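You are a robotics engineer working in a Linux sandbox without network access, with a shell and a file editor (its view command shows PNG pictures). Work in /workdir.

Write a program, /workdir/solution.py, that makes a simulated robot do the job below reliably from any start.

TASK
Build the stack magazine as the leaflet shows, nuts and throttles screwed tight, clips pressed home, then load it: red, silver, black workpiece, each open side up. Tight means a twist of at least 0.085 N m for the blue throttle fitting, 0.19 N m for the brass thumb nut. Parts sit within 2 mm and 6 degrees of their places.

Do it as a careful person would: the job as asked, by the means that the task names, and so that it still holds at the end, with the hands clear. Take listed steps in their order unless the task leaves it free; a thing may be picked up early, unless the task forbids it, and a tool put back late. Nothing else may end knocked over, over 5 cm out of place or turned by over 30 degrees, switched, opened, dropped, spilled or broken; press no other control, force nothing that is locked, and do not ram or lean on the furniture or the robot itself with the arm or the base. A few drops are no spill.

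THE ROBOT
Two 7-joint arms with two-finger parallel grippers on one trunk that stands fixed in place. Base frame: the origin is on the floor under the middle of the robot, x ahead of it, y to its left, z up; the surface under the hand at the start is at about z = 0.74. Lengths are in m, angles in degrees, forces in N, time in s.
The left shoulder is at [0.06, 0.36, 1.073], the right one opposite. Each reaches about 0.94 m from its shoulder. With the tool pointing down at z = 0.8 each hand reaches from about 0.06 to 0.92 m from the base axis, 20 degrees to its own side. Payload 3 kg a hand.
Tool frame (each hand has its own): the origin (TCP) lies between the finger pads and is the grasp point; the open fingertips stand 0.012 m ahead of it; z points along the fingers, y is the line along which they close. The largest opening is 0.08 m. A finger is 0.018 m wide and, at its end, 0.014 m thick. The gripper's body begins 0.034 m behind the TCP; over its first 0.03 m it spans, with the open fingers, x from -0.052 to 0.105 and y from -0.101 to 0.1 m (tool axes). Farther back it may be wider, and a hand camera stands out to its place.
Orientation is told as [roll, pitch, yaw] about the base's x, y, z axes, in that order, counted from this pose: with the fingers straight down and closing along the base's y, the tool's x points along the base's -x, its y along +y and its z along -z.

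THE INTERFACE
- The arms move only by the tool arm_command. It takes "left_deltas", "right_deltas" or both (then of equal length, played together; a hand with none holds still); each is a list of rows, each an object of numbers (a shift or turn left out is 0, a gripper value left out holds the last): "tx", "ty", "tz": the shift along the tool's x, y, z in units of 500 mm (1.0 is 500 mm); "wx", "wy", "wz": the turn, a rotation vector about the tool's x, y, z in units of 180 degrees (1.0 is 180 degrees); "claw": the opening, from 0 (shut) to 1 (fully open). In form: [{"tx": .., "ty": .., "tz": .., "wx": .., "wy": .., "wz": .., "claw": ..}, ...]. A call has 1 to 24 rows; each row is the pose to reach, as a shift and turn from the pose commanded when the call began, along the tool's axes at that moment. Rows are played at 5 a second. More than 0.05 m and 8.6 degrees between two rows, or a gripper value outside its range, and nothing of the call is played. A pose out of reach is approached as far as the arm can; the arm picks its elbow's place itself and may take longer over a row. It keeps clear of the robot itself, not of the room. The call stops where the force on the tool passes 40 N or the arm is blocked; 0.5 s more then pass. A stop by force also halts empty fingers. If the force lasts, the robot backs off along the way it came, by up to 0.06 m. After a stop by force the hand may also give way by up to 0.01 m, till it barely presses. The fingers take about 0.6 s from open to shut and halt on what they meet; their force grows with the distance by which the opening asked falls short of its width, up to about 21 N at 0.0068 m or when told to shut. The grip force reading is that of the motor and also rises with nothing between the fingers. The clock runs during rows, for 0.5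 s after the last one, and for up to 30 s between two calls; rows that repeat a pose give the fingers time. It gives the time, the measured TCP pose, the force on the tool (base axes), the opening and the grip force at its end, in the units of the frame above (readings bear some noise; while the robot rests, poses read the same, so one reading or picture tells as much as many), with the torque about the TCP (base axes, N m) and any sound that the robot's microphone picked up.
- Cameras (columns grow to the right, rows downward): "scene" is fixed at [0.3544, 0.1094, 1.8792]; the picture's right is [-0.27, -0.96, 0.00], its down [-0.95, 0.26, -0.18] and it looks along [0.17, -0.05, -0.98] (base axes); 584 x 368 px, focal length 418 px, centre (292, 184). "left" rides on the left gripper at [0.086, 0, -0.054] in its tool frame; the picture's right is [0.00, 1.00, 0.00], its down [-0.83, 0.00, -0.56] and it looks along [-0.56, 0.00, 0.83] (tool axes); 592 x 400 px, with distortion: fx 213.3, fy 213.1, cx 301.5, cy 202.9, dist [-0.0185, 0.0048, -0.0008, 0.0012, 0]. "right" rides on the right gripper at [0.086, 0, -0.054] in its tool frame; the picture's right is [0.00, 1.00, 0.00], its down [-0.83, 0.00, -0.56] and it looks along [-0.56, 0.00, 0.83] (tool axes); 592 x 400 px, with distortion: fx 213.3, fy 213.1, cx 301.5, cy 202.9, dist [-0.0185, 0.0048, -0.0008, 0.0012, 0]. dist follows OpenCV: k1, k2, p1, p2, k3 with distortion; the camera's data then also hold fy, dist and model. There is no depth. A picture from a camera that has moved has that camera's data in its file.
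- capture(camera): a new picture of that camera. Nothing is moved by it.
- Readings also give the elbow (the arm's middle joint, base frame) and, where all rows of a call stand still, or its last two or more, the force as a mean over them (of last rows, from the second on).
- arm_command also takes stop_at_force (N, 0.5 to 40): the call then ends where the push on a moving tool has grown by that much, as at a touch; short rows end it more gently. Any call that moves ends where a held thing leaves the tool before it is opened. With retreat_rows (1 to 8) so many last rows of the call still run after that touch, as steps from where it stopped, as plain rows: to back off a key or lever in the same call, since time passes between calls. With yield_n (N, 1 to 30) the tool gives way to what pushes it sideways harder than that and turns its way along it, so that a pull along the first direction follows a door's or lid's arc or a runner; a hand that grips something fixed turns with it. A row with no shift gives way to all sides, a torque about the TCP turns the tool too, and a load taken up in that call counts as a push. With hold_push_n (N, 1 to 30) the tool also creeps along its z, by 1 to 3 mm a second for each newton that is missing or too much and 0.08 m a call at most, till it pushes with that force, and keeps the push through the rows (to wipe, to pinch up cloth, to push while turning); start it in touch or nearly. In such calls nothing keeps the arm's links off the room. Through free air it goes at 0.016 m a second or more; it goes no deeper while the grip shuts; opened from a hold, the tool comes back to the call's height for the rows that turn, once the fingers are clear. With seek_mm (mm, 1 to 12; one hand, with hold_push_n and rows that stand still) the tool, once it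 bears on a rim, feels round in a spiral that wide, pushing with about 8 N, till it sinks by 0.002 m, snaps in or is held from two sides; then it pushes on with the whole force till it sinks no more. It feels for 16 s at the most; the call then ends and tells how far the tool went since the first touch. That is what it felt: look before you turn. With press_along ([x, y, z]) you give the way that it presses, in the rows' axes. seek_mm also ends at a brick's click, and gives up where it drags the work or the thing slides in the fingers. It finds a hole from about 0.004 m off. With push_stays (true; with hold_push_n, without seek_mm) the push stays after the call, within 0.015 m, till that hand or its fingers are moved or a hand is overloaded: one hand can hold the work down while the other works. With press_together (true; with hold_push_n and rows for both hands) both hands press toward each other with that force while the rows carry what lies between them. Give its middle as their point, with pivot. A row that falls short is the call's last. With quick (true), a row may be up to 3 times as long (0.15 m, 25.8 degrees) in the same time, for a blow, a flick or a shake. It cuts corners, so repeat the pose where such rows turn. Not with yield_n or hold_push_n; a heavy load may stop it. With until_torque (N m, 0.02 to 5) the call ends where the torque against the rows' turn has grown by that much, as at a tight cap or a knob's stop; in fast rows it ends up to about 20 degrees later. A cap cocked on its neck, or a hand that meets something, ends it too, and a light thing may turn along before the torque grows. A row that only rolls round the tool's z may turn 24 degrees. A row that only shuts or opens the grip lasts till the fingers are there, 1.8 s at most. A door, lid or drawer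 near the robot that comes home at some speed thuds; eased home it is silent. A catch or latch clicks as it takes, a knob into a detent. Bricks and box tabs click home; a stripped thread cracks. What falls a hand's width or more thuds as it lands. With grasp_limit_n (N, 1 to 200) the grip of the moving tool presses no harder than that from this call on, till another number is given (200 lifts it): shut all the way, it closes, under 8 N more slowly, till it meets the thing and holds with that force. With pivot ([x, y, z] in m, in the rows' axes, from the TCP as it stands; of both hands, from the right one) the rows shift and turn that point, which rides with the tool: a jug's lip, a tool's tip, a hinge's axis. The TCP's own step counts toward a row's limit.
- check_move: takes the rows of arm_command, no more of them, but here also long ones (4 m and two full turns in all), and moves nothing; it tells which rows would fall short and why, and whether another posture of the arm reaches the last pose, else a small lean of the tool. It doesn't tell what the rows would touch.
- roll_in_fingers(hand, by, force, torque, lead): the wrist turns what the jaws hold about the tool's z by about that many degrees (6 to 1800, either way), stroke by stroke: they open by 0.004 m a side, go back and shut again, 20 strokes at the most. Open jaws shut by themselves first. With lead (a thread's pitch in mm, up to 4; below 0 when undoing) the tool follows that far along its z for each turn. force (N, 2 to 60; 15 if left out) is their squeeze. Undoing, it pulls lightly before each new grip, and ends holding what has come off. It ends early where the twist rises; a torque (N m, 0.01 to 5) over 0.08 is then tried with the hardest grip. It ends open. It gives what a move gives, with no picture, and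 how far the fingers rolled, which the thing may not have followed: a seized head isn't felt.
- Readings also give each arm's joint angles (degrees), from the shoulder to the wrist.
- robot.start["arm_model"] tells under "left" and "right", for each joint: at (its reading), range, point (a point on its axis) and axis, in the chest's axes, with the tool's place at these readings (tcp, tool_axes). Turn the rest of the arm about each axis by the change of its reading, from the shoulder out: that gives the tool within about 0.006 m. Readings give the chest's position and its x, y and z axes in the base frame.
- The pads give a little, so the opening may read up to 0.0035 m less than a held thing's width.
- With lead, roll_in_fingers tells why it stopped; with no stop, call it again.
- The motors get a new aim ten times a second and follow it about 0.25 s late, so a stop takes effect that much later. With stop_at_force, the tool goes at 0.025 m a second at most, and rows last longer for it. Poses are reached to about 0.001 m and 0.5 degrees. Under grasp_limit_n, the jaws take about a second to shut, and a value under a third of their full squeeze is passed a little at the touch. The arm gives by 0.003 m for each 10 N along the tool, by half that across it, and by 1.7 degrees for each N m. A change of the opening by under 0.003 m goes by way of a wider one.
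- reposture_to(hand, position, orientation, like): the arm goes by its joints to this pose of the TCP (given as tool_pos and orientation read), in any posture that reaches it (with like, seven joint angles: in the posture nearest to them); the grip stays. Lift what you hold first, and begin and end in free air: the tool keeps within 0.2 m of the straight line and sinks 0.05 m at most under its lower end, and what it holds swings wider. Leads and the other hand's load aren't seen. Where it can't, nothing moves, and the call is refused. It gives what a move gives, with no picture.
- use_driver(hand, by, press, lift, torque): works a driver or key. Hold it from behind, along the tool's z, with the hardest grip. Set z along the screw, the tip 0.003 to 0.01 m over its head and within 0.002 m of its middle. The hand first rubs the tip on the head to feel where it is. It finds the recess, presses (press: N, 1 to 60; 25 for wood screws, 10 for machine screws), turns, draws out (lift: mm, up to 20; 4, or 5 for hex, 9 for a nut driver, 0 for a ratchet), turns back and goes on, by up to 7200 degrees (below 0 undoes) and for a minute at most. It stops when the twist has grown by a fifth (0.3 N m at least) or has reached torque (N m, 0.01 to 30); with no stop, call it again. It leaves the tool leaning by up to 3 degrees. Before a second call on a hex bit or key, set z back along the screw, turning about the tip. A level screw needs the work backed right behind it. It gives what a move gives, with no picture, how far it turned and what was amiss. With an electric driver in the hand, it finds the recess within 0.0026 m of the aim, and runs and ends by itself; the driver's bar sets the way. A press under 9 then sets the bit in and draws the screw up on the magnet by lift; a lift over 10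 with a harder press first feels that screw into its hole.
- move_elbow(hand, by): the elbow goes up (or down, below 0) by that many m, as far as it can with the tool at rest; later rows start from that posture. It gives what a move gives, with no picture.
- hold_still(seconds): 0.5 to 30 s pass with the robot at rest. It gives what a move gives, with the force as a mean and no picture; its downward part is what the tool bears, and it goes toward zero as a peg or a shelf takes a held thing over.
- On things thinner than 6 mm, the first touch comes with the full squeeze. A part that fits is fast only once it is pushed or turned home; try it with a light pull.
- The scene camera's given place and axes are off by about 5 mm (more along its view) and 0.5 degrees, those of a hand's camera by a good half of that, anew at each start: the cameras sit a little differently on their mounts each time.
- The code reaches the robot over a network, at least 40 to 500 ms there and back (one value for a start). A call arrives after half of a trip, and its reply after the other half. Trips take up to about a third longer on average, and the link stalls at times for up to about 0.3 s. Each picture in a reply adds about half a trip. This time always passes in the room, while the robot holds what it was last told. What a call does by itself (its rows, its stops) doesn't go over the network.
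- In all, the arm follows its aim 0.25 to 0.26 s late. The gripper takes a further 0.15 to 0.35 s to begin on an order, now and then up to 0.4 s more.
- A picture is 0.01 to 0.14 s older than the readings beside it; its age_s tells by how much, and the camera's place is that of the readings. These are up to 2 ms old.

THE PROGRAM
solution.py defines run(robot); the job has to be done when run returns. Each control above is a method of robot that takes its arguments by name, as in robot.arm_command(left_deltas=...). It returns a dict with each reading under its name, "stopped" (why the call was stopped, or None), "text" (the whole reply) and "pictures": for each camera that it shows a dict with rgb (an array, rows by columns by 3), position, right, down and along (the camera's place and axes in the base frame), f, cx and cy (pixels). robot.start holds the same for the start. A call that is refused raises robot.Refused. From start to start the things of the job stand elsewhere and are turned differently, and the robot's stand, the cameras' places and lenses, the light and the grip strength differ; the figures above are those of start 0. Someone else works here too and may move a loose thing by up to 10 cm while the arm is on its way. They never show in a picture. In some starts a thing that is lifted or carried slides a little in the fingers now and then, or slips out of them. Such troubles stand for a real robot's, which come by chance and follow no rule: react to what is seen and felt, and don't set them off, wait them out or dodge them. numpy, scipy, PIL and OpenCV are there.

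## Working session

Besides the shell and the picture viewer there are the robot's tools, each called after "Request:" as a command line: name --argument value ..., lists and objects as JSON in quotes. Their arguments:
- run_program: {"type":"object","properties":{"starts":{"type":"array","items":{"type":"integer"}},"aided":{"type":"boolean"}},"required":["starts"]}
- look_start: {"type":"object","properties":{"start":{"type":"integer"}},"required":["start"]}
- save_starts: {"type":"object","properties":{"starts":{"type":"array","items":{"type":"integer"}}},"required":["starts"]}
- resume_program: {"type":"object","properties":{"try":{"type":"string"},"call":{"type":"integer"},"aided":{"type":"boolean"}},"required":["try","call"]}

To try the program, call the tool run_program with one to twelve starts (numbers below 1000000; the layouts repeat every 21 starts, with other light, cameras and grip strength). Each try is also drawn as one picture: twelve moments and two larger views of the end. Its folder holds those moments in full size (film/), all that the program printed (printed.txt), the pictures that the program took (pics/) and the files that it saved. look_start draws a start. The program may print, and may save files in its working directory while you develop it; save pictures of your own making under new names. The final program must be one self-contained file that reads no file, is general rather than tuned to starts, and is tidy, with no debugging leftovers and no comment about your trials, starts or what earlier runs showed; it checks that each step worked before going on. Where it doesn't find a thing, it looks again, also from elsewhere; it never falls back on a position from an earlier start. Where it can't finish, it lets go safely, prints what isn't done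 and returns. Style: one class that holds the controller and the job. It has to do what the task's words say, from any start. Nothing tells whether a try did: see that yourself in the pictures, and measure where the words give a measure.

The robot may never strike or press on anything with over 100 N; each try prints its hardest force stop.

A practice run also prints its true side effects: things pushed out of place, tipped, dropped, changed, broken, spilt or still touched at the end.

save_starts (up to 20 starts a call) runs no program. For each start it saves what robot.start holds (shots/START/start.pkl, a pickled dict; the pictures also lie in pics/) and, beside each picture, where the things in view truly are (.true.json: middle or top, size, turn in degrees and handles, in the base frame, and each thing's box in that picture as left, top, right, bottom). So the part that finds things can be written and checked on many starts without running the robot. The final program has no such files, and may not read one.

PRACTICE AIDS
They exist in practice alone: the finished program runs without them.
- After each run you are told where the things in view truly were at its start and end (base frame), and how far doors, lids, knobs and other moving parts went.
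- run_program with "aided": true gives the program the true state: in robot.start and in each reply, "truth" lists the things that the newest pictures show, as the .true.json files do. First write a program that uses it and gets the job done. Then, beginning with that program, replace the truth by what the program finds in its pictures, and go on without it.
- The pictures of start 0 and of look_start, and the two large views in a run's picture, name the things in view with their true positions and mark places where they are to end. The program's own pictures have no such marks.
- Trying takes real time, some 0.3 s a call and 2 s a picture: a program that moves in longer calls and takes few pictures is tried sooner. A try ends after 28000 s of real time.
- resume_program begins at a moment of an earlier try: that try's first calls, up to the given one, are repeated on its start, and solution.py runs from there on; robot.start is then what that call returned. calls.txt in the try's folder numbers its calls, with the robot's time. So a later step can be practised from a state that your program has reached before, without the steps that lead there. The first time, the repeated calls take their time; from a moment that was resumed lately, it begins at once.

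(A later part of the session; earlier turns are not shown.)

```bash
cd /workdir; cat dev/src/c_plan.py
```

```text
# ---------------------------------------------------------------- room to move

CELL = 0.002
CORNER = np.array([0.0, -1.0])
SPOTS = grid(np.arange(700) * CELL + CORNER[0], np.arange(1000) * CELL + CORNER[1])
MARGINS = (0.002, 0.006, 0.014)
CARD_SLOPE, CARD_HEIGHT = np.tan(np.radians(60)), 0.26


def disc(radius):
    return cv2.getStructuringElement(cv2.MORPH_ELLIPSE, (2 * int(round(radius)) + 1,) * 2)


def cells(points):
    index = np.rint((points[..., :2] - CORNER) / CELL).astype(int)
    return np.clip(index[..., 1], 0, SPOTS.shape[0] - 1), np.clip(index[..., 0], 0, SPOTS.shape[1] - 1)


def with_parts(heights, parts):
    """A copy of a map of heights over the table with these parts added."""
    heights = heights.copy()
    for part in parts:
        low, high = (cells(corner) for corner in bounds(part.shape, part.frame))
        patch = slice(low[0], high[0] + 1), slice(low[1], high[1] + 1)
        heights[patch] = np.maximum(heights[patch], top_view(part.shape, part.frame, SPOTS[patch])[1] - TABLE)
    return heights


def map_furniture(views, parts, plate):
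    """Heights of all that is on the table but is no part, and where the table is bare or holds only parts."""
    spots, green = SPOTS[::2, ::2], COLOURS.index("table")
    bare = cv2.morphologyEx(np.uint8(colour_map(views, at_height(spots, TABLE))[..., green] > 0.2), cv2.MORPH_OPEN, disc(1))
    _, index, stats, _ = cv2.connectedComponentsWithStats(bare)
    main = np.uint8(index == 1 + stats[1:, cv2.CC_STAT_AREA].argmax())
    top = cv2.fillConvexPoly(np.zeros_like(main), cv2.convexHull(cv2.findNonZero(main)), 1)
    near_parts = cv2.dilate(np.uint8(with_parts(np.zeros(SPOTS.shape[:2]), parts)[::2, ::2] > 0), disc(7))
    taken = (cv2.erode(top, disc(3)) > 0) & (bare == 0) & (near_parts == 0)
    heights, rising = np.zeros(taken.shape, np.float32), taken.copy()
    for level in np.arange(0.012, CARD_HEIGHT, 0.012):
        heights[rising] = level
        if rising.any():
            column = at_height(spots[rising], TABLE + level)
            column = np.resize(column, (len(column) // 1000 + 1, 1000, 3))
            rising[rising] = colour_map(views, column)[..., green].ravel()[:np.sum(rising)] < 0.1
    _, index, stats, middles = cv2.connectedComponentsWithStats(np.uint8(taken))
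    large = [i for i in range(1, len(stats)) if stats[i, cv2.CC_STAT_AREA] * (2 * CELL) ** 2 > 0.03]
    if large:
        card = index == min(large, key=lambda i: abs(middles[i, 1] * 2 * CELL + CORNER[1] - plate.frame[1, 3]))
        foot = np.array([spots[row, card[row].argmax()] for row in np.flatnonzero(card.any(1))])
        foot = foot[foot[:, 0] <= np.percentile(foot[:, 0], 60)]
        slant, start = np.polyfit(foot[:, 1], foot[:, 0], 1)
        behind = spots[..., 0] - slant * spots[..., 1] - start + 2 * CELL
        card = cv2.fillConvexPoly(np.zeros_like(main), cv2.convexHull(cv2.findNonZero(np.uint8(card))), 1) > 0
        heights[card] = np.clip(behind * CARD_SLOPE, 0.004, CARD_HEIGHT)[card]
    free = cv2.erode(top, disc(3)) & np.uint8(heights == 0)
    return [cv2.resize(m, SPOTS.shape[1::-1], interpolation=cv2.INTER_NEAREST) for m in (heights, free)]


def padded(heights):
    """The heights in the base frame, grown all round by each of the margins."""
    heights = np.float32(heights)
    return [TABLE + np.maximum(cv2.dilate(np.where(heights > 0, heights + np.float32(m), 0), disc(m / CELL)), 0.001)
            for m in MARGINS]


def skin(shape, step):
    """Points on the faces of the boxes round a shape's solids."""
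    points = []
    for s in shape:
        ticks = [np.linspace(a, b, int((b - a) / step) + 2) for a, b in zip(s.low, s.high)]
        block = np.stack(np.meshgrid(*ticks), -1).reshape(-1, 3)
        points.append(block[np.any((block == s.low) | (block == s.high), 1)])
    return np.concatenate(points)


BODY = np.r_[skin([box(-18, 18, -101, 101, -34, -34), box(-52, -28, -17, 17, -44, -44), box(70, 89, -13, 13, -43, -43)], 0.009),
             skin([box(-24, 24, -102, 102, -100, -50), box(-52, 106, -17, 17, -100, -62), box(-50, 50, -85, 85, -150, -100),
                   box(-55, 55, -55, 55, -270, -150)], 0.024)]


def finger_points(gap):
    return skin([box(-half, half, side * (gap * 500 + inner), side * (gap * 500 + outer), z0, z1) for side in (-1, 1)
                 for inner, outer, half, z0, z1 in ((0, 14, 9, -12, 12), (2, 21, 10, -34, -12))], 0.007)


@cache
def hand_points(gap):
    return np.r_[finger_points(gap), BODY]


def headroom(points, heights):
    """How high the lowest of these points is over a map of heights."""
    return (points[..., 2] - heights[cells(points)]).min(-1)


def side_of(hand):
    return 1 if hand == "left" else -1


def shoulder(hand):
    return np.array([0.06, 0.36 * side_of(hand), 1.073])


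def stretch(hand, tool):
    """The distance from the shoulder to the wrist; the arm is straight at 0.719 m."""
    offset = tool[:3, 3] - 0.207 * tool[:3, 2] - shoulder(hand)
    along = offset @ tool[:3, 2]
    return np.hypot(along, norm(offset - along * tool[:3, 2]) - 0.088)


def lean_of(tool):
    """The rotation vector that takes straight down to where the fingers point."""
    axis = np.cross(-UP, tool[:3, 2])
    return axis / (norm(axis) + 1e-12) * np.arctan2(norm(axis), -tool[2, 2])


def middle_yaw(hand, point):
    """The yaw at which the last joint is in the middle of its range when the tool is at this point."""
    offset = point - shoulder(hand)
    return np.degrees(np.arctan2(offset[1], offset[0])) - 45 * side_of(hand)


def wrist_turn(hand, tool):
    """How far the last joint is from the middle of its range, which is 164 degrees either way."""
    return wrap(heading(inv(twist(np.r_[0, 0, 0, lean_of(tool)])) @ tool @ DOWN) - middle_yaw(hand, tool[:3, 3]))


def tool_at(point, lean, yaw):
    return twist(np.r_[point, lean]) @ turn("z", yaw) @ DOWN


def raised(frame, height):
    return shift(z=height) @ frame


def pose_cost(hand, tool, points, maps):
    """What speaks against this pose of the hand: inf if it is out of reach or would touch something."""
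    reach = stretch(hand, tool)
    if not 0.3 < reach < 0.714 or tool[1, 3] * side_of(hand) < -0.25:
        return np.inf
    wrist, placed = abs(wrist_turn(hand, tool)), apply(tool, points)
    spots = cells(placed)
    tight = [np.any(placed[:, 2] < heights[spots]) for heights in maps]
    if tight[0] or wrist > 154:
        return np.inf
    return (3 * tight[1] + tight[2] + (max(reach - 0.66, 0) / 0.03) ** 2 + (max(reach - 0.704, 0) / 0.004) ** 2
            + (max(wrist - 90, 0) / 45) ** 3 + wrist / 400 + (np.degrees(norm(lean_of(tool))) / 15) ** 1.5)


def route(hand, start, goal, points, heights, stride):
    """Poses from start to goal, as low as lets these points (tool frame) pass over the heights."""
    ends = [np.r_[end[:3, 3], lean_of(end), middle_yaw(hand, end[:3, 3]) + wrist_turn(hand, end)] for end in (start, goal)]
    scale, ways = np.array([1, 1, 0, 0.2, 0.2, 0.2, 0.002]), []
    for limit in (2.0, *(max(ends[0][0], ends[1][0]) - np.array([0.06, 0.12, 0.2]))):
        corners = np.array([ends[0], ends[0], ends[1], ends[1]])
        corners[1:3, 0] = np.minimum(corners[1:3, 0], limit)
        trail = np.concatenate([np.linspace(a, b, 2 + int(norm((b - a) * scale) / 0.01)) for a, b in zip(corners, corners[1:])])
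        floor = np.array([s[2] + 0.004 - headroom(apply(tool_at(s[:3], s[3:6], s[6]), points), heights) for s in trail])
        floor[[0, -1]] = np.maximum(floor[[0, -1]], corners[[0, -1], 2])
        along = np.r_[0, np.cumsum(norm(np.diff(trail, axis=0) * scale, axis=1))]
        trail[:, 2] = np.max(floor - 0.6 * np.maximum(np.abs(along - along[:, None]) - 0.015, 0), 1)
        ways.append(np.array([ends[0], *trail, ends[1]]))
    trail = min(ways, key=lambda way: norm(np.diff(way[:, :3], axis=0) * [1, 1, 3], axis=1).sum())
    pace = np.array([stride, stride, 0.8 * stride, 0.1, 0.1, 0.1, 7.0])
    clock = np.r_[0, np.cumsum(norm(np.diff(trail, axis=0) / pace, axis=1) + 1e-6)]
    ticks = np.unique(np.r_[0.5, clock[1], np.arange(1.5, clock[-1] - 1.2), clock[-2], clock[-1] - np.array([1.2, 0.5, 0.15])].round(2))
    states = np.stack([np.interp(ticks[ticks > 0], clock, column) for column in trail.T], 1)
    return [tool_at(s[:3], s[3:6], s[6]) for s in states] + [goal]


# ---------------------------------------------------------------- the parts and the leaflet

def kind(period, count, grips, entry=0.0, clips=False, thread=0.0, torque=0.0):
    """Symmetry in degrees (0: round), how many there are, the grips, and how the part goes into its place.

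    A grip is (x, height of the fingertips, yaw of the jaws, width, cost) in the part's frame, in mm and degrees.
    The part goes `entry` mm deep into its place, the last `thread` mm of that by being screwed.
    """
    return Record(period=period, count=count, grips=grips, entry=entry * MM, clips=clips, thread=thread * MM, torque=torque)


def both_ways(x, tip, yaw, width, cost):
    return [(x, tip, yaw, width, cost), (x, tip, yaw + 180, width, cost)]


LOOSE_GRIP = 10
KINDS = {
    "plate": kind(360, 1, []),
    "holder": kind(360, 1, []),
    "bridge": kind(180, 1, [(0, 9.5, yaw, 58, 0) for yaw in range(0, 180, 15)], 20),
    "rail": kind(180, 2, [(x, 11, 0, 16, (x / 14) ** 2 / 1.5) for x in (0, 25, -25, 45, -45, 66, -66)], 47),
    "cylinder": kind(360, 1, both_ways(3, 3, 0, 18, 0) + both_ways(-44, 6, 0, 22, LOOSE_GRIP)
                     + both_ways(44, 6, 0, 22, LOOSE_GRIP), 10, clips=True),
    "pusher": kind(360, 1, both_ways(-17, 7, 0, 41, 0) + both_ways(11.2, 14.5, 90, 73.7, 7)
                   + both_ways(30, 7, 0, 41, LOOSE_GRIP), 27),
    "tube": kind(0, 1, [(0, 45, 0, 49.6, 0)], 11.5),
    "red workpiece": kind(0, 1, [(0, 14, 0, 39.6, 0)], 11),
    "stop": kind(180, 1, [(0, 8, 90, 18, 1), (0, 8, 0, 55.5, 0)], 7.5),
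    "silver workpiece": kind(0, 1, [(0, 14, 0, 39.6, 0)], 11),
    "black workpiece": kind(0, 1, [(0, 14, 0, 39.6, 0)], 11),
    "nut": kind(0, 2, [(0, 13.5, 0, 24.2, 0)], 11.5, thread=5.9, torque=0.25),
    "throttle": kind(0, 2, [(0, 16, 0, 16, 0)], 6.3, thread=2.3, torque=0.125),
    "sensor": kind(360, 1, both_ways(0, 8, 0, 25.2, 0) + both_ways(-1.6, 8, 90, 18.7, LOOSE_GRIP), 6.5, clips=True),
    "pin": kind(0, 1, [(0, 19.5, 0, 13.6, 0)], 17.2),
    "reed": kind(180, 2, [(0, 9, 0, 23.2, 0)], 12.3, clips=True),
}
LEAD = 0.8
PITCHES = (0, 10, -10, 20, -20, 30, -30, 40, 50)
SLANTS = [(roll, skew) for roll in (0, 10, -10, 19, -19, 27, -27) for skew in (0, 15, -15, 30, -30)]


def spins(name):
    return [turn("z", yaw) for yaw in range(0, 360, KINDS[name].period or 15)]


def rests(name):
    """The ways in which a part can stand or lie at the origin, upright first."""
    period = KINDS[name].period
    turns = [turn("y", 90), turn("x", 180), turn("x", 90), turn("y", -90), turn("x", -90)][:{0: 2, 180: 3, 360: 5}[period]]
    return [np.eye(4)] + [resting(SHAPES[name], rotation) for rotation in turns if KINDS[name].grips]


def resting(shape, rotation):
    low, high = bounds(shape, rotation)
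    return shift(*-(low + high)[:2] / 2, -low[2]) @ rotation


def upright(part):
    return part.frame[2, 2] > np.cos(np.radians(25))


def grip(footing, spec, pitch, roll=0, skew=0):
    """A way to hold a part. Jaws that come at it rolled or skewed turn it square to themselves as they shut."""
    x, tip, yaw, width, cost = spec
    gap = round(min(width / np.cos(np.radians(skew)) + 45 * np.tan(np.radians(abs(skew))) + 11, 80)) * MM
    slanted = turn("z", skew) @ turn("x", roll) @ turn("y", pitch) @ DOWN
    lowest = apply(slanted, hand_points(gap)[:-len(BODY)])[:, 2].min()
    centre = footing @ shift(x * MM, 0, (2 if roll else tip) * MM - lowest) @ turn("z", yaw)
    cost += (LOOSE_GRIP + abs(roll) / 3 + abs(skew) / 4) * bool(roll or skew)
    return Record(approach=centre @ slanted, pose=centre @ turn("y", pitch) @ DOWN, width=width * MM, gap=gap, cost=cost)


@cache
def upright_grips(name, slanted):
    slants = SLANTS[1:] if slanted else SLANTS[:1]
    return [grip(np.eye(4), spec, pitch, *slant) for spec, pitch, slant in product(KINDS[name].grips, PITCHES, slants)
            if not slanted or spec[3] < 26]


def righting(part):
    """For a toppled part: its rest now, its rest after a quarter turn toward upright, and the grips for each move."""
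    tipped = min(rests(part.name)[1:], key=lambda rest: -rest[2, :3] @ part.frame[2, :3])
    frame = tipped if KINDS[part.name].period else part.frame
    rotation = pose(rotation=frame[:3, :3])
    for axis in (2, 0, 1):
        rising = rotation[:3, axis]
        rest = resting(part.shape, turn("z", 180 - np.degrees(np.arctan2(rising[1], rising[0]))) @ rotation)
        length, width, height = np.subtract(*bounds(part.shape, rest)[::-1]) / MM
        if abs(rising[2]) < 0.7 and width < 70:
            break
    x = 0 if length > 60 else 7 - length / 2
    tip = max(height / 2 - 10, 1.5)
    turning = [grip(inv(rest), (x, tip, yaw, width, 0), pitch) for yaw, pitch in ((0, -33), (0, -26), (0, -15), (180, 57), (180, 65))]
    moving = [grip(inv(rest), (0, tip, yaw, width, 0), pitch) for yaw in (0, 180) for pitch in PITCHES]
    return rest, resting(part.shape, turn("y", 90) @ pose(rotation=rest[:3, :3])), turning, moving


def step(name, base, x, y, z):
    """A step of the leaflet: which part goes where (mm) on which part."""
    return Record(name=name, base=base, seat=shift(x * MM, y * MM, z * MM))


LEAFLET = [
    step("rail", "plate", 80, -29.5, 14), step("rail", "plate", 80, 29.5, 14),
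    step("stop", "plate", 165, 0, 14), step("pusher", "plate", 10, 0, 14),
    step("cylinder", "plate", -110, 0, 20.4),
    step("throttle", "cylinder", -44, 0, 15.7), step("throttle", "cylinder", 44, 0, 15.7), step("pin", "cylinder", 82, 0, -2.8),
    step("sensor", "stop", 0, 0, 24.3), step("reed", "cylinder", -20, 0, 7.7), step("reed", "cylinder", 20, 0, 7.7),
    step("bridge", "plate", 80, 0, 41),
    step("nut", "bridge", -38, -29.5, 8), step("nut", "bridge", 38, 29.5, 8),
    step("tube", "bridge", 0, 0, 8.8),
    step("red workpiece", "tube", 0, 0, 59), step("silver workpiece", "tube", 0, 0, 59),
    step("black workpiece", "tube", 0, 0, 59),
]
WORK_AREA = (0.24, 1.02, -0.6, 0.64)
STANDING = (8, 8, 0, 0, 0, 12)
PROPPED = (8, 8, 6, 12, 12, 12)
```

```bash
cd /workdir; cat dev/src/d_job.py
```

```text
class Assembler:
    """Drives both arms through the leaflet's steps and keeps track of where every part is."""

    def __init__(self, robot):
        self.robot = robot
        self.readings = dict(robot.start)
        self.mounts = {hand: MOUNT.copy() for hand in HANDS}
        self.tones = {}
        self.parts = []
        self.furniture = self.free = None

    # ------------------------------------------------------------ arms

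    def call(self, control, **arguments):
        reply = getattr(self.robot, control)(**arguments)
        self.readings.update(reply)
        return reply

    def tool(self, hand):
        angles = self.readings[f"{hand}_orientation"]
        return pose(self.readings[f"{hand}_tool_pos"], Rotation.from_euler("xyz", angles, degrees=True).as_matrix()) @ DOWN

    def gap(self, hand):
        return self.readings[f"{hand}_finger_gap"]

    def play(self, paths, gap=None, **options):
        """Sends each hand along its poses, counted from where it is measured to be; False if the call was stopped."""
        origins = {hand: self.tool(hand) for hand in paths}
        for first in range(0, len(next(iter(paths.values()))), 24):
            rows = {}
            for hand, path in paths.items():
                steps = [untwist(inv(origins[hand]) @ goal) / np.repeat([0.5, np.pi], 3) for goal in path[first:first + 24]]
                rows[f"{hand}_deltas"] = [dict(zip(("tx", "ty", "tz", "wx", "wy", "wz"), map(float, s))) for s in steps]
                if gap is not None:
                    rows[f"{hand}_deltas"][0]["claw"] = float(np.clip(gap / 0.08, 0, 1))
                origins[hand] = path[first:first + 24][-1]
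            if self.call("arm_command", **rows, **options)["stopped"]:
                return False
        return True

    def line(self, hand, goal, stride):
        start = self.tool(hand)
        way = untwist(inv(start) @ goal)
        count = int(max(norm(way[:3]) / stride, np.degrees(norm(way[3:])) / 6)) + 1
        return [start @ twist(way * k / count) for k in range(1, count + 1)]

    def move(self, hand, goal, stride=0.015, **options):
        return self.play({hand: self.line(hand, goal, stride)}, **options)

    def set_gap(self, hand, gap, **options):
        self.play({hand: [self.tool(hand)]}, gap, **options)

    def heights(self, without=()):
        return with_parts(self.furniture, [p for p in self.parts if not any(p is other for other in without)])

    def travel(self, hand, goal, load=None, gap=None):
        """Takes the hand, and the part that it holds, to a pose over and round whatever is in the way."""
        points = hand_points(max(self.gap(hand), gap or 0))
        if load:
            points = np.r_[points, apply(load.held, skin(load.shape, 0.008))]
        heights = padded(self.heights([load]))[-1]
        for _ in range(3):
            if not self.play({hand: route(hand, self.tool(hand), goal, points, heights)}, gap):
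                return False
            if abs(self.readings[f"{hand}_joint angles"][2]) < 45:
                return norm((self.tool(hand) - goal)[:3, 3]) < 0.008
            above = tool_at((0.58, 0.3 * side_of(hand), 1.0), (0, 0, 0), 0)
            self.play({hand: route(hand, self.tool(hand), above, points, heights)})
            self.call("reposture_to", hand=hand, position=above[:3, 3].tolist(), orientation=[0, 0, 0],
                      like=[7, 10, 0, 115, 0, 55, 7])
        return False

    def park(self, hand):
        rest = tool_at((0.54, 0.54 * side_of(hand), 1.02), (0, 0, 0), 0)
        if norm((self.tool(hand) - rest)[:3, 3]) > 0.03:
            self.travel(hand, rest)

    # ------------------------------------------------------------ eyes

    def look(self, hand):
        picture = self.robot.capture(camera=hand)["pictures"][hand]
        axes = np.array([picture["right"], picture["down"], picture["along"]]).T
        told = pose(picture["position"], Rotation.from_matrix(axes).as_matrix()) @ inv(MOUNT)
        apart = untwist(inv(told) @ self.tool(hand))
        image = cv2.GaussianBlur(np.float32(picture["rgb"]), (0, 0), 0.6)
        view = Record(hand=hand, tool=told @ twist(apart / 2 * (norm(apart[:3]) < 0.0015)), mount=self.mounts[hand],
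                      gap=self.gap(hand), image=image, level=float(np.median(image)), fx=picture["f"],
                      fy=picture.get("fy", picture["f"]), cx=picture["cx"], cy=picture["cy"],
                      dist=picture.get("dist", np.zeros(5)))
        if hand in self.tones:
            label_colours(view, self.tones[hand])
        return view

    def named(self, name):
        return next(part for part in self.parts if part.name == name)

    def scan(self):
        """Pictures of the whole table, from both hands at once."""
        views = []
        for x, y in ((0.38, 0.42), (0.38, 0.17), (0.58, 0.17), (0.76, 0.17), (0.76, 0.41), (0.58, 0.42)):
            paths = {hand: self.line(hand, tool_at((x, y * side_of(hand), 1.045), (0, 0, 0), 0), 0.04) for hand in HANDS}
            rows = max(map(len, paths.values())) + 1
            self.play({hand: path + path[-1:] * (rows - len(path)) for hand, path in paths.items()}, 0.08)
            views += [self.look(hand) for hand in HANDS]
        return views

    def search(self, name, views, area, count=1):
        """The likeliest parts of this kind in the area, each with the merit of its match."""
        shape, found = SHAPES[name], []
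        cell = 0.004 if name in ("plate", "holder") else 0.002
        for score, frame in match_shape(shape, np.eye(4), views, area, KINDS[name].period, count + 2, cell):
            part = Record(name=name, shape=shape, frame=frame, step=None)
            near = nearest_views(views, frame)
            part.merit = score + fit(part, near, STANDING, (5, 4, 3, 2.5)) + (agreement(part, near) or 0)
            found.append(part)
        return sorted(found, key=lambda part: -part.merit)[:count]

    def survey(self):
        """Finds all parts and obstacles, and how each camera sits on its hand."""
        views = self.scan()
        for hand in HANDS:
            self.tones[hand] = table_tone([view for view in views if view.hand == hand])
        for view in views:
            label_colours(view, self.tones[view.hand])
        self.parts = self.search("plate", views, WORK_AREA)
        plate = self.parts[0]
        self.furniture, self.free = map_furniture(views, self.parts, plate)
        close = []
        for hand in HANDS:
            for yaw, aside in ((75, 0.11), (0, 0.1), (-75, 0.15)):
                goal = tool_at((*plate.frame[:2, 3] + [-0.01, aside * side_of(hand)], 0.88), (0, 0, 0), yaw * side_of(hand))
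                while stretch(hand, goal) > 0.69:
                    goal = shift(-0.01) @ goal
                self.travel(hand, goal)
                close.append(self.look(hand))
            self.park(hand)
        calibrate(self.mounts, self.parts, views + close, (10, 10, 8, 6, 4, 3, 2.5))
        for name in list(KINDS)[1:-1]:
            self.parts += self.search(name, views + close, WORK_AREA, KINDS[name].count)
        holder = self.named("holder")
        self.parts += [Record(name="reed", shape=SHAPES["reed"], frame=holder.frame @ shift(x, 0, 0.021), step=None)
                       for x in (-0.023, 0.023)]
        calibrate(self.mounts, [p for p in self.parts if p.name in ("plate", "rail", "bridge", "stop")], views + close,
                  (3, 2.5, 2.5))
        self.furniture, self.free = map_furniture(views + close, self.parts, plate)

    # ------------------------------------------------------------ planning

    def seat(self, step):
        """Where the step's part is to end, in the base frame."""
        return self.named(step.base).frame @ step.seat

    def holds(self, part, frame, maps, rolls=(0,), only=None):
        """The ways to hold the part when it is at this frame, by (hand, grip, pitch), each at its best turn."""
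        found = {}
        for hand, grip, pitch in only or product(HANDS, KINDS[part.name].grips, PITCHES):
            points = hand_points(min(grip[3] * MM + 0.01, 0.08))
            for roll, spin in product(rolls, spins(part.name)):
                tool = frame @ spin @ grip_pose(grip, pitch, roll)
                cost = pose_cost(hand, tool, points, maps) + abs(roll) / 3
                if cost < getattr(found.get((hand, grip, pitch)), "cost", np.inf):
                    found[hand, grip, pitch] = Record(cost=cost, hand=hand, grip=grip, pitch=pitch, roll=roll, spin=spin)
        return found

    def plan(self, part, target):
        """How to take the part up: for the target in one go, or else for a free spot where it can be gripped anew."""
        heights = self.heights([part])
        maps = padded(heights)
        picks = self.holds(part, part.frame, maps, ROLLS if part.name in ("rail", "pusher", "stop") else (0,))
        places = self.holds(part, target, maps)
        plans = [Record(cost=picks[key].cost + 2 * places[key].cost, hold=picks[key], spot=None)
                 for key in picks.keys() & places.keys()]
        extra = 30 if part.name in ("pin", "throttle") else 8
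        firsts, seconds = (sorted(ways, key=lambda key: ways[key].cost)[:3] for ways in (picks, places))
        least = picks[firsts[0]].cost + 2 * places[seconds[0]].cost + extra if picks and places else np.inf
        if least < min((plan.cost for plan in plans), default=np.inf):
            for spot, crowding in self.free_spots(part, heights, target):
                puts, takes = (self.holds(part, spot, maps, only=keys) for keys in (firsts, seconds))
                if puts and takes:
                    first = min(puts, key=lambda key: picks[key].cost + puts[key].cost)
                    second = min(takes[key].cost + 2 * places[key].cost for key in takes)
                    plans.append(Record(cost=picks[first].cost + puts[first].cost + second + extra + crowding,
                                        hold=picks[first], spot=spot))
        return min(plans, key=lambda plan: plan.cost, default=None)

    def free_spots(self, part, heights, target):
        """Frames on the bare table where the part could stand, each with a cost for being crowded or out of the way."""
        room = cv2.distanceTransform(np.uint8((heights == 0) & (self.free > 0)), cv2.DIST_L2, 3) * CELL
        footprint, found = skin(part.shape, 0.01), []
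        yaws = range(0, KINDS[part.name].period or 1, 30)
        for x, y, yaw in product(np.arange(0.34, 0.82, 0.02), np.arange(-0.3, 0.3, 0.02), yaws):
            if room[cells(np.array([x, y]))] > 0.02:
                spot = shift(x, y, TABLE) @ turn("z", yaw)
                space = room[cells(apply(spot, footprint))].min()
                way = norm((spot - part.frame)[:2, 3]) + norm((spot - target)[:2, 3])
                far = max(max(norm(spot[:2, 3] - shoulder(hand)[:2]) for hand in HANDS) - 0.74, 0)
                if space > 0.012:
                    found.append((spot, 0.04 / min(space, 0.03) + 3 * way + 20 * far))
        found.sort(key=lambda item: item[1])
        return found[:30] + found[30::max(len(found) // 50, 1)]

    # ------------------------------------------------------------ handling

    def others(self, part):
        return [p for p in self.parts if p is not part and norm((p.frame - part.frame)[:2, 3]) < 0.3]

    def refit(self, part, view, slack=STANDING):
        """Checks in a close view that the part is about where it was, and takes its place from there."""
        trial = Record(name=part.name, shape=part.shape, frame=part.frame)
        support = fit(trial, [view], slack, (7, 5, 3, 2.5, 2.5), self.others(part))
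        part.merit = support + (agreement(trial, [view], self.others(part)) or 0)
        if support > 0.3:
            part.frame = trial.frame
        return support > 0.3

    def pick(self, part, hold):
        hand = hold.hand
        self.park(HANDS[hand == "left"])
        grip = hold.spin @ grip_pose(hold.grip, hold.pitch, hold.roll)
        self.travel(hand, raised(part.frame @ grip, 0.06), gap=0.08)
        view = self.look(hand)
        if not self.refit(part, view):
            return False
        if part.name == "sensor" and arrow_skew(part, view) > 0:
            part.frame = part.frame @ turn("z", 180)
            return False
        if part.name == "pusher":
            other = Record(name=part.name, shape=part.shape, frame=part.frame @ turn("z", 180))
            if self.refit(other, view) and other.merit > part.merit:
                part.frame = other.frame
                return False
        goal = part.frame @ grip
        self.move(hand, raised(goal, 0.025), gap=hold.grip[3] * MM + 0.012, stop_at_force=10)
        self.move(hand, raised(goal, 0.007), 0.005, stop_at_force=6)
        self.move(hand, goal, 0.003, stop_at_force=6)
        self.set_gap(hand, 0)
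        if abs(self.gap(hand) + 0.001 - hold.grip[3] * MM) > 0.004:
            self.set_gap(hand, hold.grip[3] * MM + 0.012)
            self.move(hand, raised(goal, 0.06))
            return False
        part.held = inv(grip_pose(hold.grip, hold.pitch)) if hold.roll else inv(self.tool(hand)) @ part.frame @ hold.spin
        part.held[1, 3] = 0
        part.width = hold.grip[3] * MM
        self.move(hand, raised(self.tool(hand), 0.03), 0.01)
        return True

    def measure_held(self, hand, part, view):
        part.frame = view.tool @ part.held
        support = fit(part, [view], (2, 0.3, 1, 1, 3, 1), (6, 4, 3, 2.5, 2.5), pivot=view.tool)
        part.held = inv(view.tool) @ part.frame
        return support

    def aim(self, hand, part, target):
        """The tool's pose that puts the held part at the target, turned as suits the arm best."""
        maps, points = padded(self.heights([part])), hand_points(part.width + 0.006)
        return min(spins(part.name), key=lambda spin: pose_cost(hand, target @ spin @ inv(part.held), points, maps))

    def release(self, hand, part):
        part.frame = self.tool(hand) @ part.held
        self.set_gap(hand, part.width + 0.008)
        self.move(hand, raised(self.tool(hand), 0.03), 0.008)
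        self.move(hand, raised(self.tool(hand), 0.03), gap=0.08)

    def put_down(self, hand, part, spot):
        spot = spot @ self.aim(hand, part, spot)
        self.travel(hand, raised(spot @ inv(part.held), 0.03), load=part)
        self.measure_held(hand, part, self.look(hand))
        goal = spot @ inv(part.held)
        self.move(hand, raised(goal, 0.005), 0.008)
        self.move(hand, raised(goal, -0.004), 0.002, stop_at_force=3)
        self.release(hand, part)
        part.frame = shift(*part.frame[:2, 3], TABLE) @ turn("z", heading(part.frame))

    def fetch(self, step):
        for _ in range(6):
            plans = [(self.plan(part, self.seat(step)), part) for part in self.parts if part.name == step.name and not part.step]
            plan, part = min(plans, key=lambda item: item[0].cost if item[0] else np.inf)
            if not plan:
                raise RuntimeError(f"no way to grip the {step.name}")
            if self.pick(part, plan.hold):
                if plan.spot is None:
                    return plan.hold.hand, part
                self.put_down(plan.hold.hand, part, plan.spot)
            elif part.merit < 1:
                views = []
                for x, y in ((-0.06, 0.1), (-0.06, -0.1)):
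                    goal = tool_at(part.frame[:3, 3] + [x, y, 0.18], (0, 0, 0), 0)
                    while stretch(plan.hold.hand, goal) > 0.69:
                        goal = shift(-0.01) @ goal
                    self.travel(plan.hold.hand, goal)
                    views.append(self.look(plan.hold.hand))
                x, y = part.frame[:2, 3]
                found = self.search(part.name, views, (x - 0.2, x + 0.2, y - 0.2, y + 0.2), 2)
                twins = [p for p in self.parts if p.name == part.name and p is not part]
                part.frame = next(f.frame for f in found if all(norm((f.frame - p.frame)[:2, 3]) > 0.015 for p in twins))
        raise RuntimeError(f"could not pick up the {step.name}")

    def line_up(self, hand, part, step):
        """Brings the held part just over its place and returns the tool's pose at which it would sit home."""
        entry, spin = KINDS[part.name].entry, self.aim(hand, part, self.seat(step))
        self.travel(hand, raised(self.seat(step) @ spin @ inv(part.held), entry + 0.02), load=part)
        view = self.look(hand)
        self.measure_held(hand, part, view)
        base = self.named(step.base)
        self.refit(base, view, STANDING if base.name == "plate" else (2, 2, 0.3, 0, 0, 2))
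        goal = self.seat(step) @ spin @ inv(part.held)
        self.move(hand, raised(goal, entry + 0.009), 0.004)
        self.move(hand, raised(goal, entry + 0.003), 0.002)
        return goal


def run(robot):
    Assembler(robot).run()
```

```bash
cd /workdir; cat dev/src/z_dev.py; cat dev/mk.py; cat dev/e2.py; cat dev/off.py; cat dev/c6.py; cat dev/lg.sh; cat dev/hist.py
```

```text
# ======== development harness (not part of the final program)
import pickle, zlib, base64, time as _time, traceback
np.set_printoptions(suppress=True, linewidth=200, precision=2)
DEV = Record(n=0, views=[], tag='', truth={}, verbose=True, log=open('log.txt', 'w'), k=0)
def say(*a):
    print(f'[{DEV.n}]', *a, file=DEV.log, flush=True)
def mm(T): return untwist(T) * [1e3, 1e3, 1e3, 57.296, 57.296, 57.296]
class Proxy:
    def __init__(s, r): s._r = r; s.start = r.start; s.Refused = r.Refused
    def __getattr__(s, name):
        def f(**k):
            DEV.n += 1
            r = getattr(s._r, name)(**k)
            for t in r.get('truth', []) or []: DEV.truth.setdefault(t['name'], []).append((DEV.n, t['centre'], t.get('yaw'), t.get('tilt')))
            if name not in ('capture',):
                h = k.get('hand') or ('left' if 'left_deltas' in k else 'right')
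                opts = {a: b for a, b in k.items() if 'deltas' not in a}
                rows = k.get(h + '_deltas', [])
                if rows and 'claw' in rows[0]: opts['gap'] = round(rows[0]['claw'] * 80, 1)
                known = ('time', 'chest') + tuple(x + y for x in HANDS for y in ('_', ' joints allow'))
                extra = [l for l in r['text'].split('\n') if l.strip() and not l.startswith(known)]
                if h + '_tool_pos' in r:
                    say(f"{r['time']:.0f}s", name[:4], h[0], len(rows), opts or '', 'at', np.array(r[h + '_tool_pos']) * 1e3, np.array(r[h + '_orientation']), 'F', r[h + '_ft_force'], 'M', r[h+'_moment'], 'gap', round(r[h + '_finger_gap'] * 1e3, 1), r[h + '_finger_force'], *extra, '| q', [round(x) for x in r[h + '_joint angles']] if len(rows) > 5 or extra else '')
                else: say(name, r['text'])
            return r
        return f
_look = Assembler.look
def look(self, hand):
    v = _look(self, hand); v.n = DEV.n
    DEV.views.append(dict(n=DEV.n, hand=hand, tool=v.tool, gap=v.gap, intr=(v.fx, v.fy, v.cx, v.cy, v.dist), parts=[(p.name, p.frame.copy()) for p in self.parts], png=cv2.imencode('.png', np.uint8(np.clip(v.image + .5, 0, 255)))[1]))
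    return v
Assembler.look = look
_fit = fit
DEV.fits = []
def fit(part, views, slack, reaches, others=(), pivot=None):
    f0 = part.frame; r = _fit(part, views, slack, reaches, others, pivot)
    if len(views) == 1 or pivot is not None:
        pv = f0 if pivot is None else pivot
        say('   fit', part.name, 'held' if pivot is not None else '', f'sup {r:.2f} agr {agreement(part, views, others) or 0:.2f}', 'moved', mm(inv(pv) @ part.frame @ inv(f0) @ pv), 'at', part.frame[:3, 3] * 1e3, round(heading(part.frame), 1))
        DEV.fits.append((views[0].n, part.name, f0, part.frame.copy()))
    return r
def checkpoint(self, tag):
    say('== checkpoint', tag, 'call', DEV.n)
    state = {k: v for k, v in self.__dict__.items() if k not in ('robot', 'readings')}
    open(f'ck_{DEV.n}.pkz', 'wb').write(zlib.compress(pickle.dumps(state)))
def devrun(robot, body):
    A = Assembler(Proxy(robot))
    if STATE:
        A.__dict__.update(pickle.loads(zlib.decompress(base64.b85decode(STATE)))); DEV.n = CALL0
    t0 = _time.time()
    try: body(A)
    except Exception: say(traceback.format_exc()); print(traceback.format_exc()[-600:])
    finally:
        pickle.dump(dict(views=DEV.views, fits=DEV.fits, truth=DEV.truth, mounts=A.mounts, tones=A.tones), open('dev.pkl', 'wb'))
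        say('end', A.readings['time'], round(_time.time() - t0))
"""mk.py [experiment.py [checkpoint.pkz]] -> ../solution.py ; no args: the clean program"""
import sys,base64,re
s=''.join(open(f'/workdir/dev/src/{f}.py').read() for f in('a_geom','b_see','c_plan','d_job'))
open('/workdir/dev/main.py','w').write(s)
if len(sys.argv)>1:
    s+=open('/workdir/dev/src/z_dev.py').read()
    s+='STATE=%r\nCALL0=%d\n'%((base64.b85encode(open(sys.argv[2],'rb').read()).decode(),int(re.findall(r'ck_(\d+)',sys.argv[2])[0])) if len(sys.argv)>2 else (None,0))
    s+=open(sys.argv[1]).read()+'\ndef run(robot): devrun(robot, body)\n'
open('/workdir/solution.py','w').write(s)
compile(s,'solution.py','exec')
def body(A):
    if DEV.n==154:
        [p for p in A.parts if p.name=='throttle' and p.frame[1,3]<-.1][0].frame=shift(.43,.004,TABLE)
    for i,st in enumerate(LEAFLET):
        if any(p.step==i+1 for p in A.parts): continue
        checkpoint(A,f'before {i} {st.name}')
        hand,part=A.fetch(st)
        goal=A.line_up(hand,part,st)
        off=lambda t: say('   '+t+', off',(A.tool(hand)-goal)[:3,3]*1e3)
        off('lined up'); checkpoint(A,f'lined {i} {st.name}')
        screw=st.name in('nut','throttle'); wp='workp' in st.name
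        A.move(hand,raised(goal,0 if wp else -0.006),0.004,stop_at_force=6); off('down')
        if (A.tool(hand)-goal)[2,3]>KINDS[st.name].entry-0.002:
            A.play({hand:[A.tool(hand)]*3},hold_push_n=10 if not wp else 4,seek_mm=2.5); off('seek')
        if st.name=='reed':
            A.move(hand,raised(goal,-0.008),0.004,stop_at_force=15); off('press')
        if screw:
            checkpoint(A,f'screw {i} {st.name}')
            for _ in range(3):
                r=A.call('roll_in_fingers',hand=hand,by=720,torque=0.11 if st.name=='throttle' else 0.24,lead=0.8); off('roll'); say({k:v for k,v in r.items() if not k.startswith(("left","right","text","chest","truth"))})
                if r['stopped']: break
        A.release(hand,part); part.step=i+1
        v=A.look(hand); A.refit(A.named('plate'),v); part.frame=A.seat(st)@min(spins(part.name),key=lambda s:angle(inv(A.seat(st)@s)@part.frame))
        if not wp: A.refit(part,v,(2,2,3,0,0,2))
        else: part.frame=raised(part.frame,-.08)
    checkpoint(A,'end')
"""offline helpers for runs made with the dev harness"""
import sys,pickle,zlib,time,os
os.chdir('/workdir/dev')
for f in('a_geom','b_see','c_plan','d_job'): exec(open(f'src/{f}.py').read())
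np.set_printoptions(suppress=True,linewidth=200,precision=2)
def mm(T): return untwist(T)*[1e3,1e3,1e3,57.296,57.296,57.296]
def loadrun(run,label=True,only=None):
    D=pickle.load(open(f'../runs/{run}/dev.pkl','rb')); V=[]
    for d in D['views']:
        if only is not None and d['n'] not in only: continue
        im=np.float32(cv2.imdecode(d['png'],1)); fx,fy,cx,cy,dist=d['intr']
        v=Record(n=d['n'],hand=d['hand'],tool=d['tool'],mount=D['mounts'][d['hand']],gap=d['gap'],image=im,level=float(np.median(im)),fx=fx,fy=fy,cx=cx,cy=cy,dist=dist,parts=d['parts'])
        if label: label_colours(v,D['tones'][v.hand])
        V.append(v)
    return D,V
def state(path): return pickle.loads(zlib.decompress(open('../runs/'+path,'rb').read()))
def draw(v,parts=(),s=2,crop=None,gain=None):
    g=gain or 235/np.percentile(v.image,99.5)
    im=cv2.resize(np.uint8(np.clip(v.image*g,0,255)),None,fx=s,fy=s,interpolation=cv2.INTER_CUBIC)
    for name,F in parts:
        sh=SHAPES[name] if isinstance(name,str) else name
        seen=inv(camera(v))@F; eye=inv(seen)[:3,3]
        if norm(eye)>.6: continue
        P,_,_=outline(sh,eye,max(.001,.012*norm(eye))); P=P[~hidden(sh,eye,P)]; L=apply(seen,P); L=L[L[:,2]>.02]
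        for x,y in (project(v,L)+.5)*s-.5:
            if 0<=x<im.shape[1]-1 and 0<=y<im.shape[0]-1: im[int(round(y)),int(round(x))]=(255,0,255)
    if crop: im=im[crop[1]*s:crop[3]*s,crop[0]*s:crop[2]*s]
    cv2.putText(im,str(getattr(v,'n','')),(3,14),0,.5,(255,255,0),1)
    return im
def mont(name,ims,cols):
    h=max(i.shape[0] for i in ims); w=max(i.shape[1] for i in ims); rows=-(-len(ims)//cols)
    M=np.zeros((rows*h,cols*w,3),np.uint8)
    for k,i in enumerate(ims): M[k//cols*h:k//cols*h+i.shape[0],k%cols*w:k%cols*w+i.shape[1]]=i
    cv2.imwrite(f'/workdir/v/{name}.png',M[...,::-1])
import sys,pickle,time
for f in('a_geom','b_see','c_plan','d_job'): exec(open(f'src/{f}.py').read())
for k in map(int,sys.argv[1:]):
    parts,H,free=pickle.load(open(f'map{k}.pkl','rb'))
    A=Assembler(Record(start={})); A.parts=parts; A.furniture=H; A.free=free
    for p in parts: p.name=p.kind; p.step=None
    out=[]; t0=time.time()
    for st in LEAFLET:
        C=[(A.plan(p,A.seat(st)),p) for p in parts if p.name==st.name and p.step is None]
        pl,p=min(C,key=lambda c:c[0].cost if c[0] else 1e9)
        out.append(st.name[:4]+(f':{pl.hold.hand[0]}{pl.hold.pitch}/{pl.hold.roll}({pl.cost:.0f})' if pl else ':NONE'))
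        if pl and pl.spot is not None:
            p.frame=pl.spot; pl=A.plan(p,A.seat(st)); out[-1]+=f'>{pl.hold.hand[0]}{pl.hold.pitch}({pl.cost:.0f})'+('!!' if pl.spot is not None else '')
        p.frame=A.seat(st); p.step=st
        if 'workp' in st.name: p.frame=raised(p.frame,-.08)
    print(k,round(time.time()-t0),' '.join(out),flush=True)
#!/bin/bash
# lg.sh run from to : compact log between call numbers
awk -v a=$2 -v b=$3 '{n=substr($1,2)+0} n>=a && n<=b' /workdir/runs/$1/log.txt | sed -E 's/arm_ //; s/stop_at_force/saf/; s/stopped in row ([0-9]+) \([a-z]+ hand\): the force on the tool changed.*/STOP@\1/; s/; the commanded pose.*//; s/ +/ /g; s/\[ /[/g; s/[{}\x27]//g; s/, /,/g; s/the [a-z]+ tool went since the first touch:/went/' | cut -c1-${4:-260}
"""hist.py RUN [name]: changes in the true places"""
import sys,pickle,numpy as np
D=pickle.load(open(f'/workdir/runs/{sys.argv[1]}/dev.pkl','rb')); out=[]
for k,h in D['truth'].items():
    if len(sys.argv)>2 and sys.argv[2] not in k: continue
    seen=[]
    for n,c,y,t in h:
        s=(tuple(c),t)
        if not any(np.abs(np.array(c)-c0).max()<float(sys.argv[3] if len(sys.argv)>3 else .004) and abs((t or 0)-(t0 or 0))<5 for c0,t0 in seen): out.append((n,k,c,y,t)); seen.append(s)
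for o in sorted(out,key=lambda o:o[0]):
    if o[0]>1 or len(sys.argv)>2: print(*o)
```

```bash
cd /workdir; ls start0/pics runs/016_start1 runs/012_start1 v | head -120; grep -h -v "fit\|checkpoint" runs/012_start1/log.txt | grep -i "stopped\|heard\|went\|roll" | sed -E 's/ at \[.*gap/ gap/' | cut -c1-420 | head -50
```

```text
runs/012_start1:
calls.txt
ck_213.pkz
ck_224.pkz
ck_229.pkz
ck_240.pkz
ck_246.pkz
ck_257.pkz
ck_263.pkz
ck_276.pkz
ck_281.pkz
ck_292.pkz
ck_293.pkz
ck_300.pkz
ck_311.pkz
ck_313.pkz
ck_320.pkz
ck_331.pkz
ck_337.pkz
ck_348.pkz
ck_353.pkz
ck_364.pkz
ck_369.pkz
ck_380.pkz
ck_385.pkz
dev.pkl
film
film.png
log.txt
pics
printed.txt
solution.py

runs/016_start1:
calls.txt
dev.pkl
film
film.png
log.txt
pics
printed.txt
solution.py

start0/pics:
000_left.json
000_left.png
000_right.json
000_right.png
000_scene.json
000_scene.png

v:
a.png
a1.png
a11.png
a12.png
a7.png
b.png
l0.png
l1.png
left.png
m0.png
m1.png
p0.png
p1.png
p2.png
p3.png
p4.png
right.png
scene.png
[225] 574s arm_ l 4 {'stop_at_force': 6} gap 24.9 38.3 heard: snap stopped in row 4 (left hand): the force on the tool changed by as much as was asked; the commanded pose now lies on the row's line, as far along as the tool got | q [26, 60, 16, 70, -7, 45, -52]
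[241] 597s arm_ l 6 {'stop_at_force': 6} gap 23.7 39.6 heard: snap stopped in row 6 (left hand): the force on the tool changed by as much as was asked; the commanded pose now lies on the row's line, as far along as the tool got | q [6, 40, 11, 106, -10, 35, -68]
[242] 598s arm_ l 3 {'stop_at_force': 15} gap 23.7 38.8 stopped in row 3 (left hand): the force on the tool changed by as much as was asked; the commanded pose now lies on the row's line, as far along as the tool got | q [6, 40, 11, 105, -10, 36, -67]
[258] 622s arm_ l 6 {'stop_at_force': 6} gap 23.5 38.5 heard: snap stopped in row 6 (left hand): the force on the tool changed by as much as was asked; the commanded pose now lies on the row's line, as far along as the tool got | q [8, 42, 13, 103, -13, 36, -63]
[259] 623s arm_ l 3 {'stop_at_force': 15} gap 23.5 39.3 stopped in row 3 (left hand): the force on the tool changed by as much as was asked; the commanded pose now lies on the row's line, as far along as the tool got | q [8, 42, 13, 102, -13, 36, -63]
[277] 654s arm_ r 8 {'stop_at_force': 6} gap 56.9 38.6 stopped in row 8 (right hand): the force on the tool changed by as much as was asked; the commanded pose now lies on the row's line, as far along as the tool got | q [9, 48, 22, 92, -24, 45, -78]
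[293] 680s arm_ r 6 {'stop_at_force': 6} gap 23.9 38.5 stopped in row 4 (right hand): the force on the tool changed by as much as was asked; the commanded pose now lies on the row's line, as far along as the tool got | q [12, 45, 23, 95, -24, 44, -73]
[294] 722s roll r 0 {'hand': 'right', 'by': 720, 'torque': 0.24, 'lead': 0.8} gap 38.4 0.1 fingers rolled: 720.0 strokes: 5 | q [40, 43, -10, 95, 9, 43, 88]
[294]    roll, off [-0.   -0.41  4.92]
[294] {'stopped': None, 'time': 722.0, 'fingers rolled': 720.0, 'strokes': 5, 'pictures': {}}
[295] 773s roll r 0 {'hand': 'right', 'by': 720, 'torque': 0.24, 'lead': 0.8} gap 38.2 0.0 fingers rolled: 720.0 strokes: 5 | q [40, 43, -9, 95, 8, 43, 89]
[295]    roll, off [-0.   -0.91  3.52]
[295] {'stopped': None, 'time': 773.0, 'fingers rolled': 720.0, 'strokes': 5, 'pictures': {}}
[296] 824s roll r 0 {'hand': 'right', 'by': 720, 'torque': 0.24, 'lead': 0.8} gap 38.1 0.0 fingers rolled: 720.0 strokes: 5 | q [40, 43, -9, 94, 8, 44, 89]
[296]    roll, off [-0.1  -0.61  2.02]
[296] {'stopped': None, 'time': 823.9, 'fingers rolled': 720.0, 'strokes': 5, 'pictures': {}}
[312] 850s arm_ r 6 {'stop_at_force': 6} gap 24.0 38.9 stopped in row 3 (right hand): the force on the tool changed by as much as was asked; the commanded pose now lies on the row's line, as far along as the tool got | q [1, 48, 26, 89, -12, 47, -92]
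[313] 855s arm_ r 3 {'hold_push_n': 10, 'seek_mm': 2.5} gap 24.0 39.3 the right tool went since the first touch: [-0.0006, -0.0007, -0.0044] stopped in row 3 (right hand): it sank and bears again, or is held from two sides; the commanded pose is now the measured one | q [1, 49, 25, 90, -13, 47, -92]
[314] 898s roll r 0 {'hand': 'right', 'by': 720, 'torque': 0.24, 'lead': 0.8} gap 38.0 0.0 fingers rolled: 720.0 strokes: 5 | q [26, 45, -5, 90, 19, 46, 70]
[314]    roll, off [-1.28 -1.87  4.45]
[314] {'stopped': None, 'time': 898.3, 'fingers rolled': 720.0, 'strokes': 5, 'pictures': {}}
[315] 951s roll r 0 {'hand': 'right', 'by': 720, 'torque': 0.24, 'lead': 0.8} gap 38.0 0.1 fingers rolled: 720.0 strokes: 5 | q [26, 45, -4, 91, 18, 46, 71]
[315]    roll, off [-1.38 -1.97  3.05]
[315] {'stopped': None, 'time': 950.7, 'fingers rolled': 720.0, 'strokes': 5, 'pictures': {}}
[316] 1002s roll r 0 {'hand': 'right', 'by': 720, 'torque': 0.24, 'lead': 0.8} gap 38.0 0.1 fingers rolled: 720.0 strokes: 5 | q [26, 44, -4, 92, 18, 44, 71]
[316]    roll, off [-2.18 -2.67  2.75]
[316] {'stopped': None, 'time': 1002.0, 'fingers rolled': 720.0, 'strokes': 5, 'pictures': {}}
[332] 1027s arm_ r 6 {'stop_at_force': 6} gap 49.4 38.9 stopped in row 4 (right hand): the force on the tool changed by as much as was asked; the commanded pose now lies on the row's line, as far along as the tool got | q [15, 40, 15, 94, -12, 47, -40]
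[333] 1030s arm_ r 3 {'hold_push_n': 10, 'seek_mm': 2.5} gap 49.4 38.9 the right tool went since the first touch: [-0.0003, 0.0002, -0.0104] stopped in row 3 (right hand): it sank and bears again, or is held from two sides; the commanded pose is now the measured one | q [16, 41, 14, 94, -12, 46, -39]
[350] 1058s arm_ r 1 {'gap': 47.6} gap 47.9 0.1 heard: thud | q [15, 38, 15, 94, -13, 48, -39]
[361] 1076s arm_ r 16  gap 0.0 30.5 heard: thud stopped in row 12 (right hand): the held thing left the tool; the commanded pose is now the measured one | q [8, 23, 18, 115, -10, 44, -39]
```

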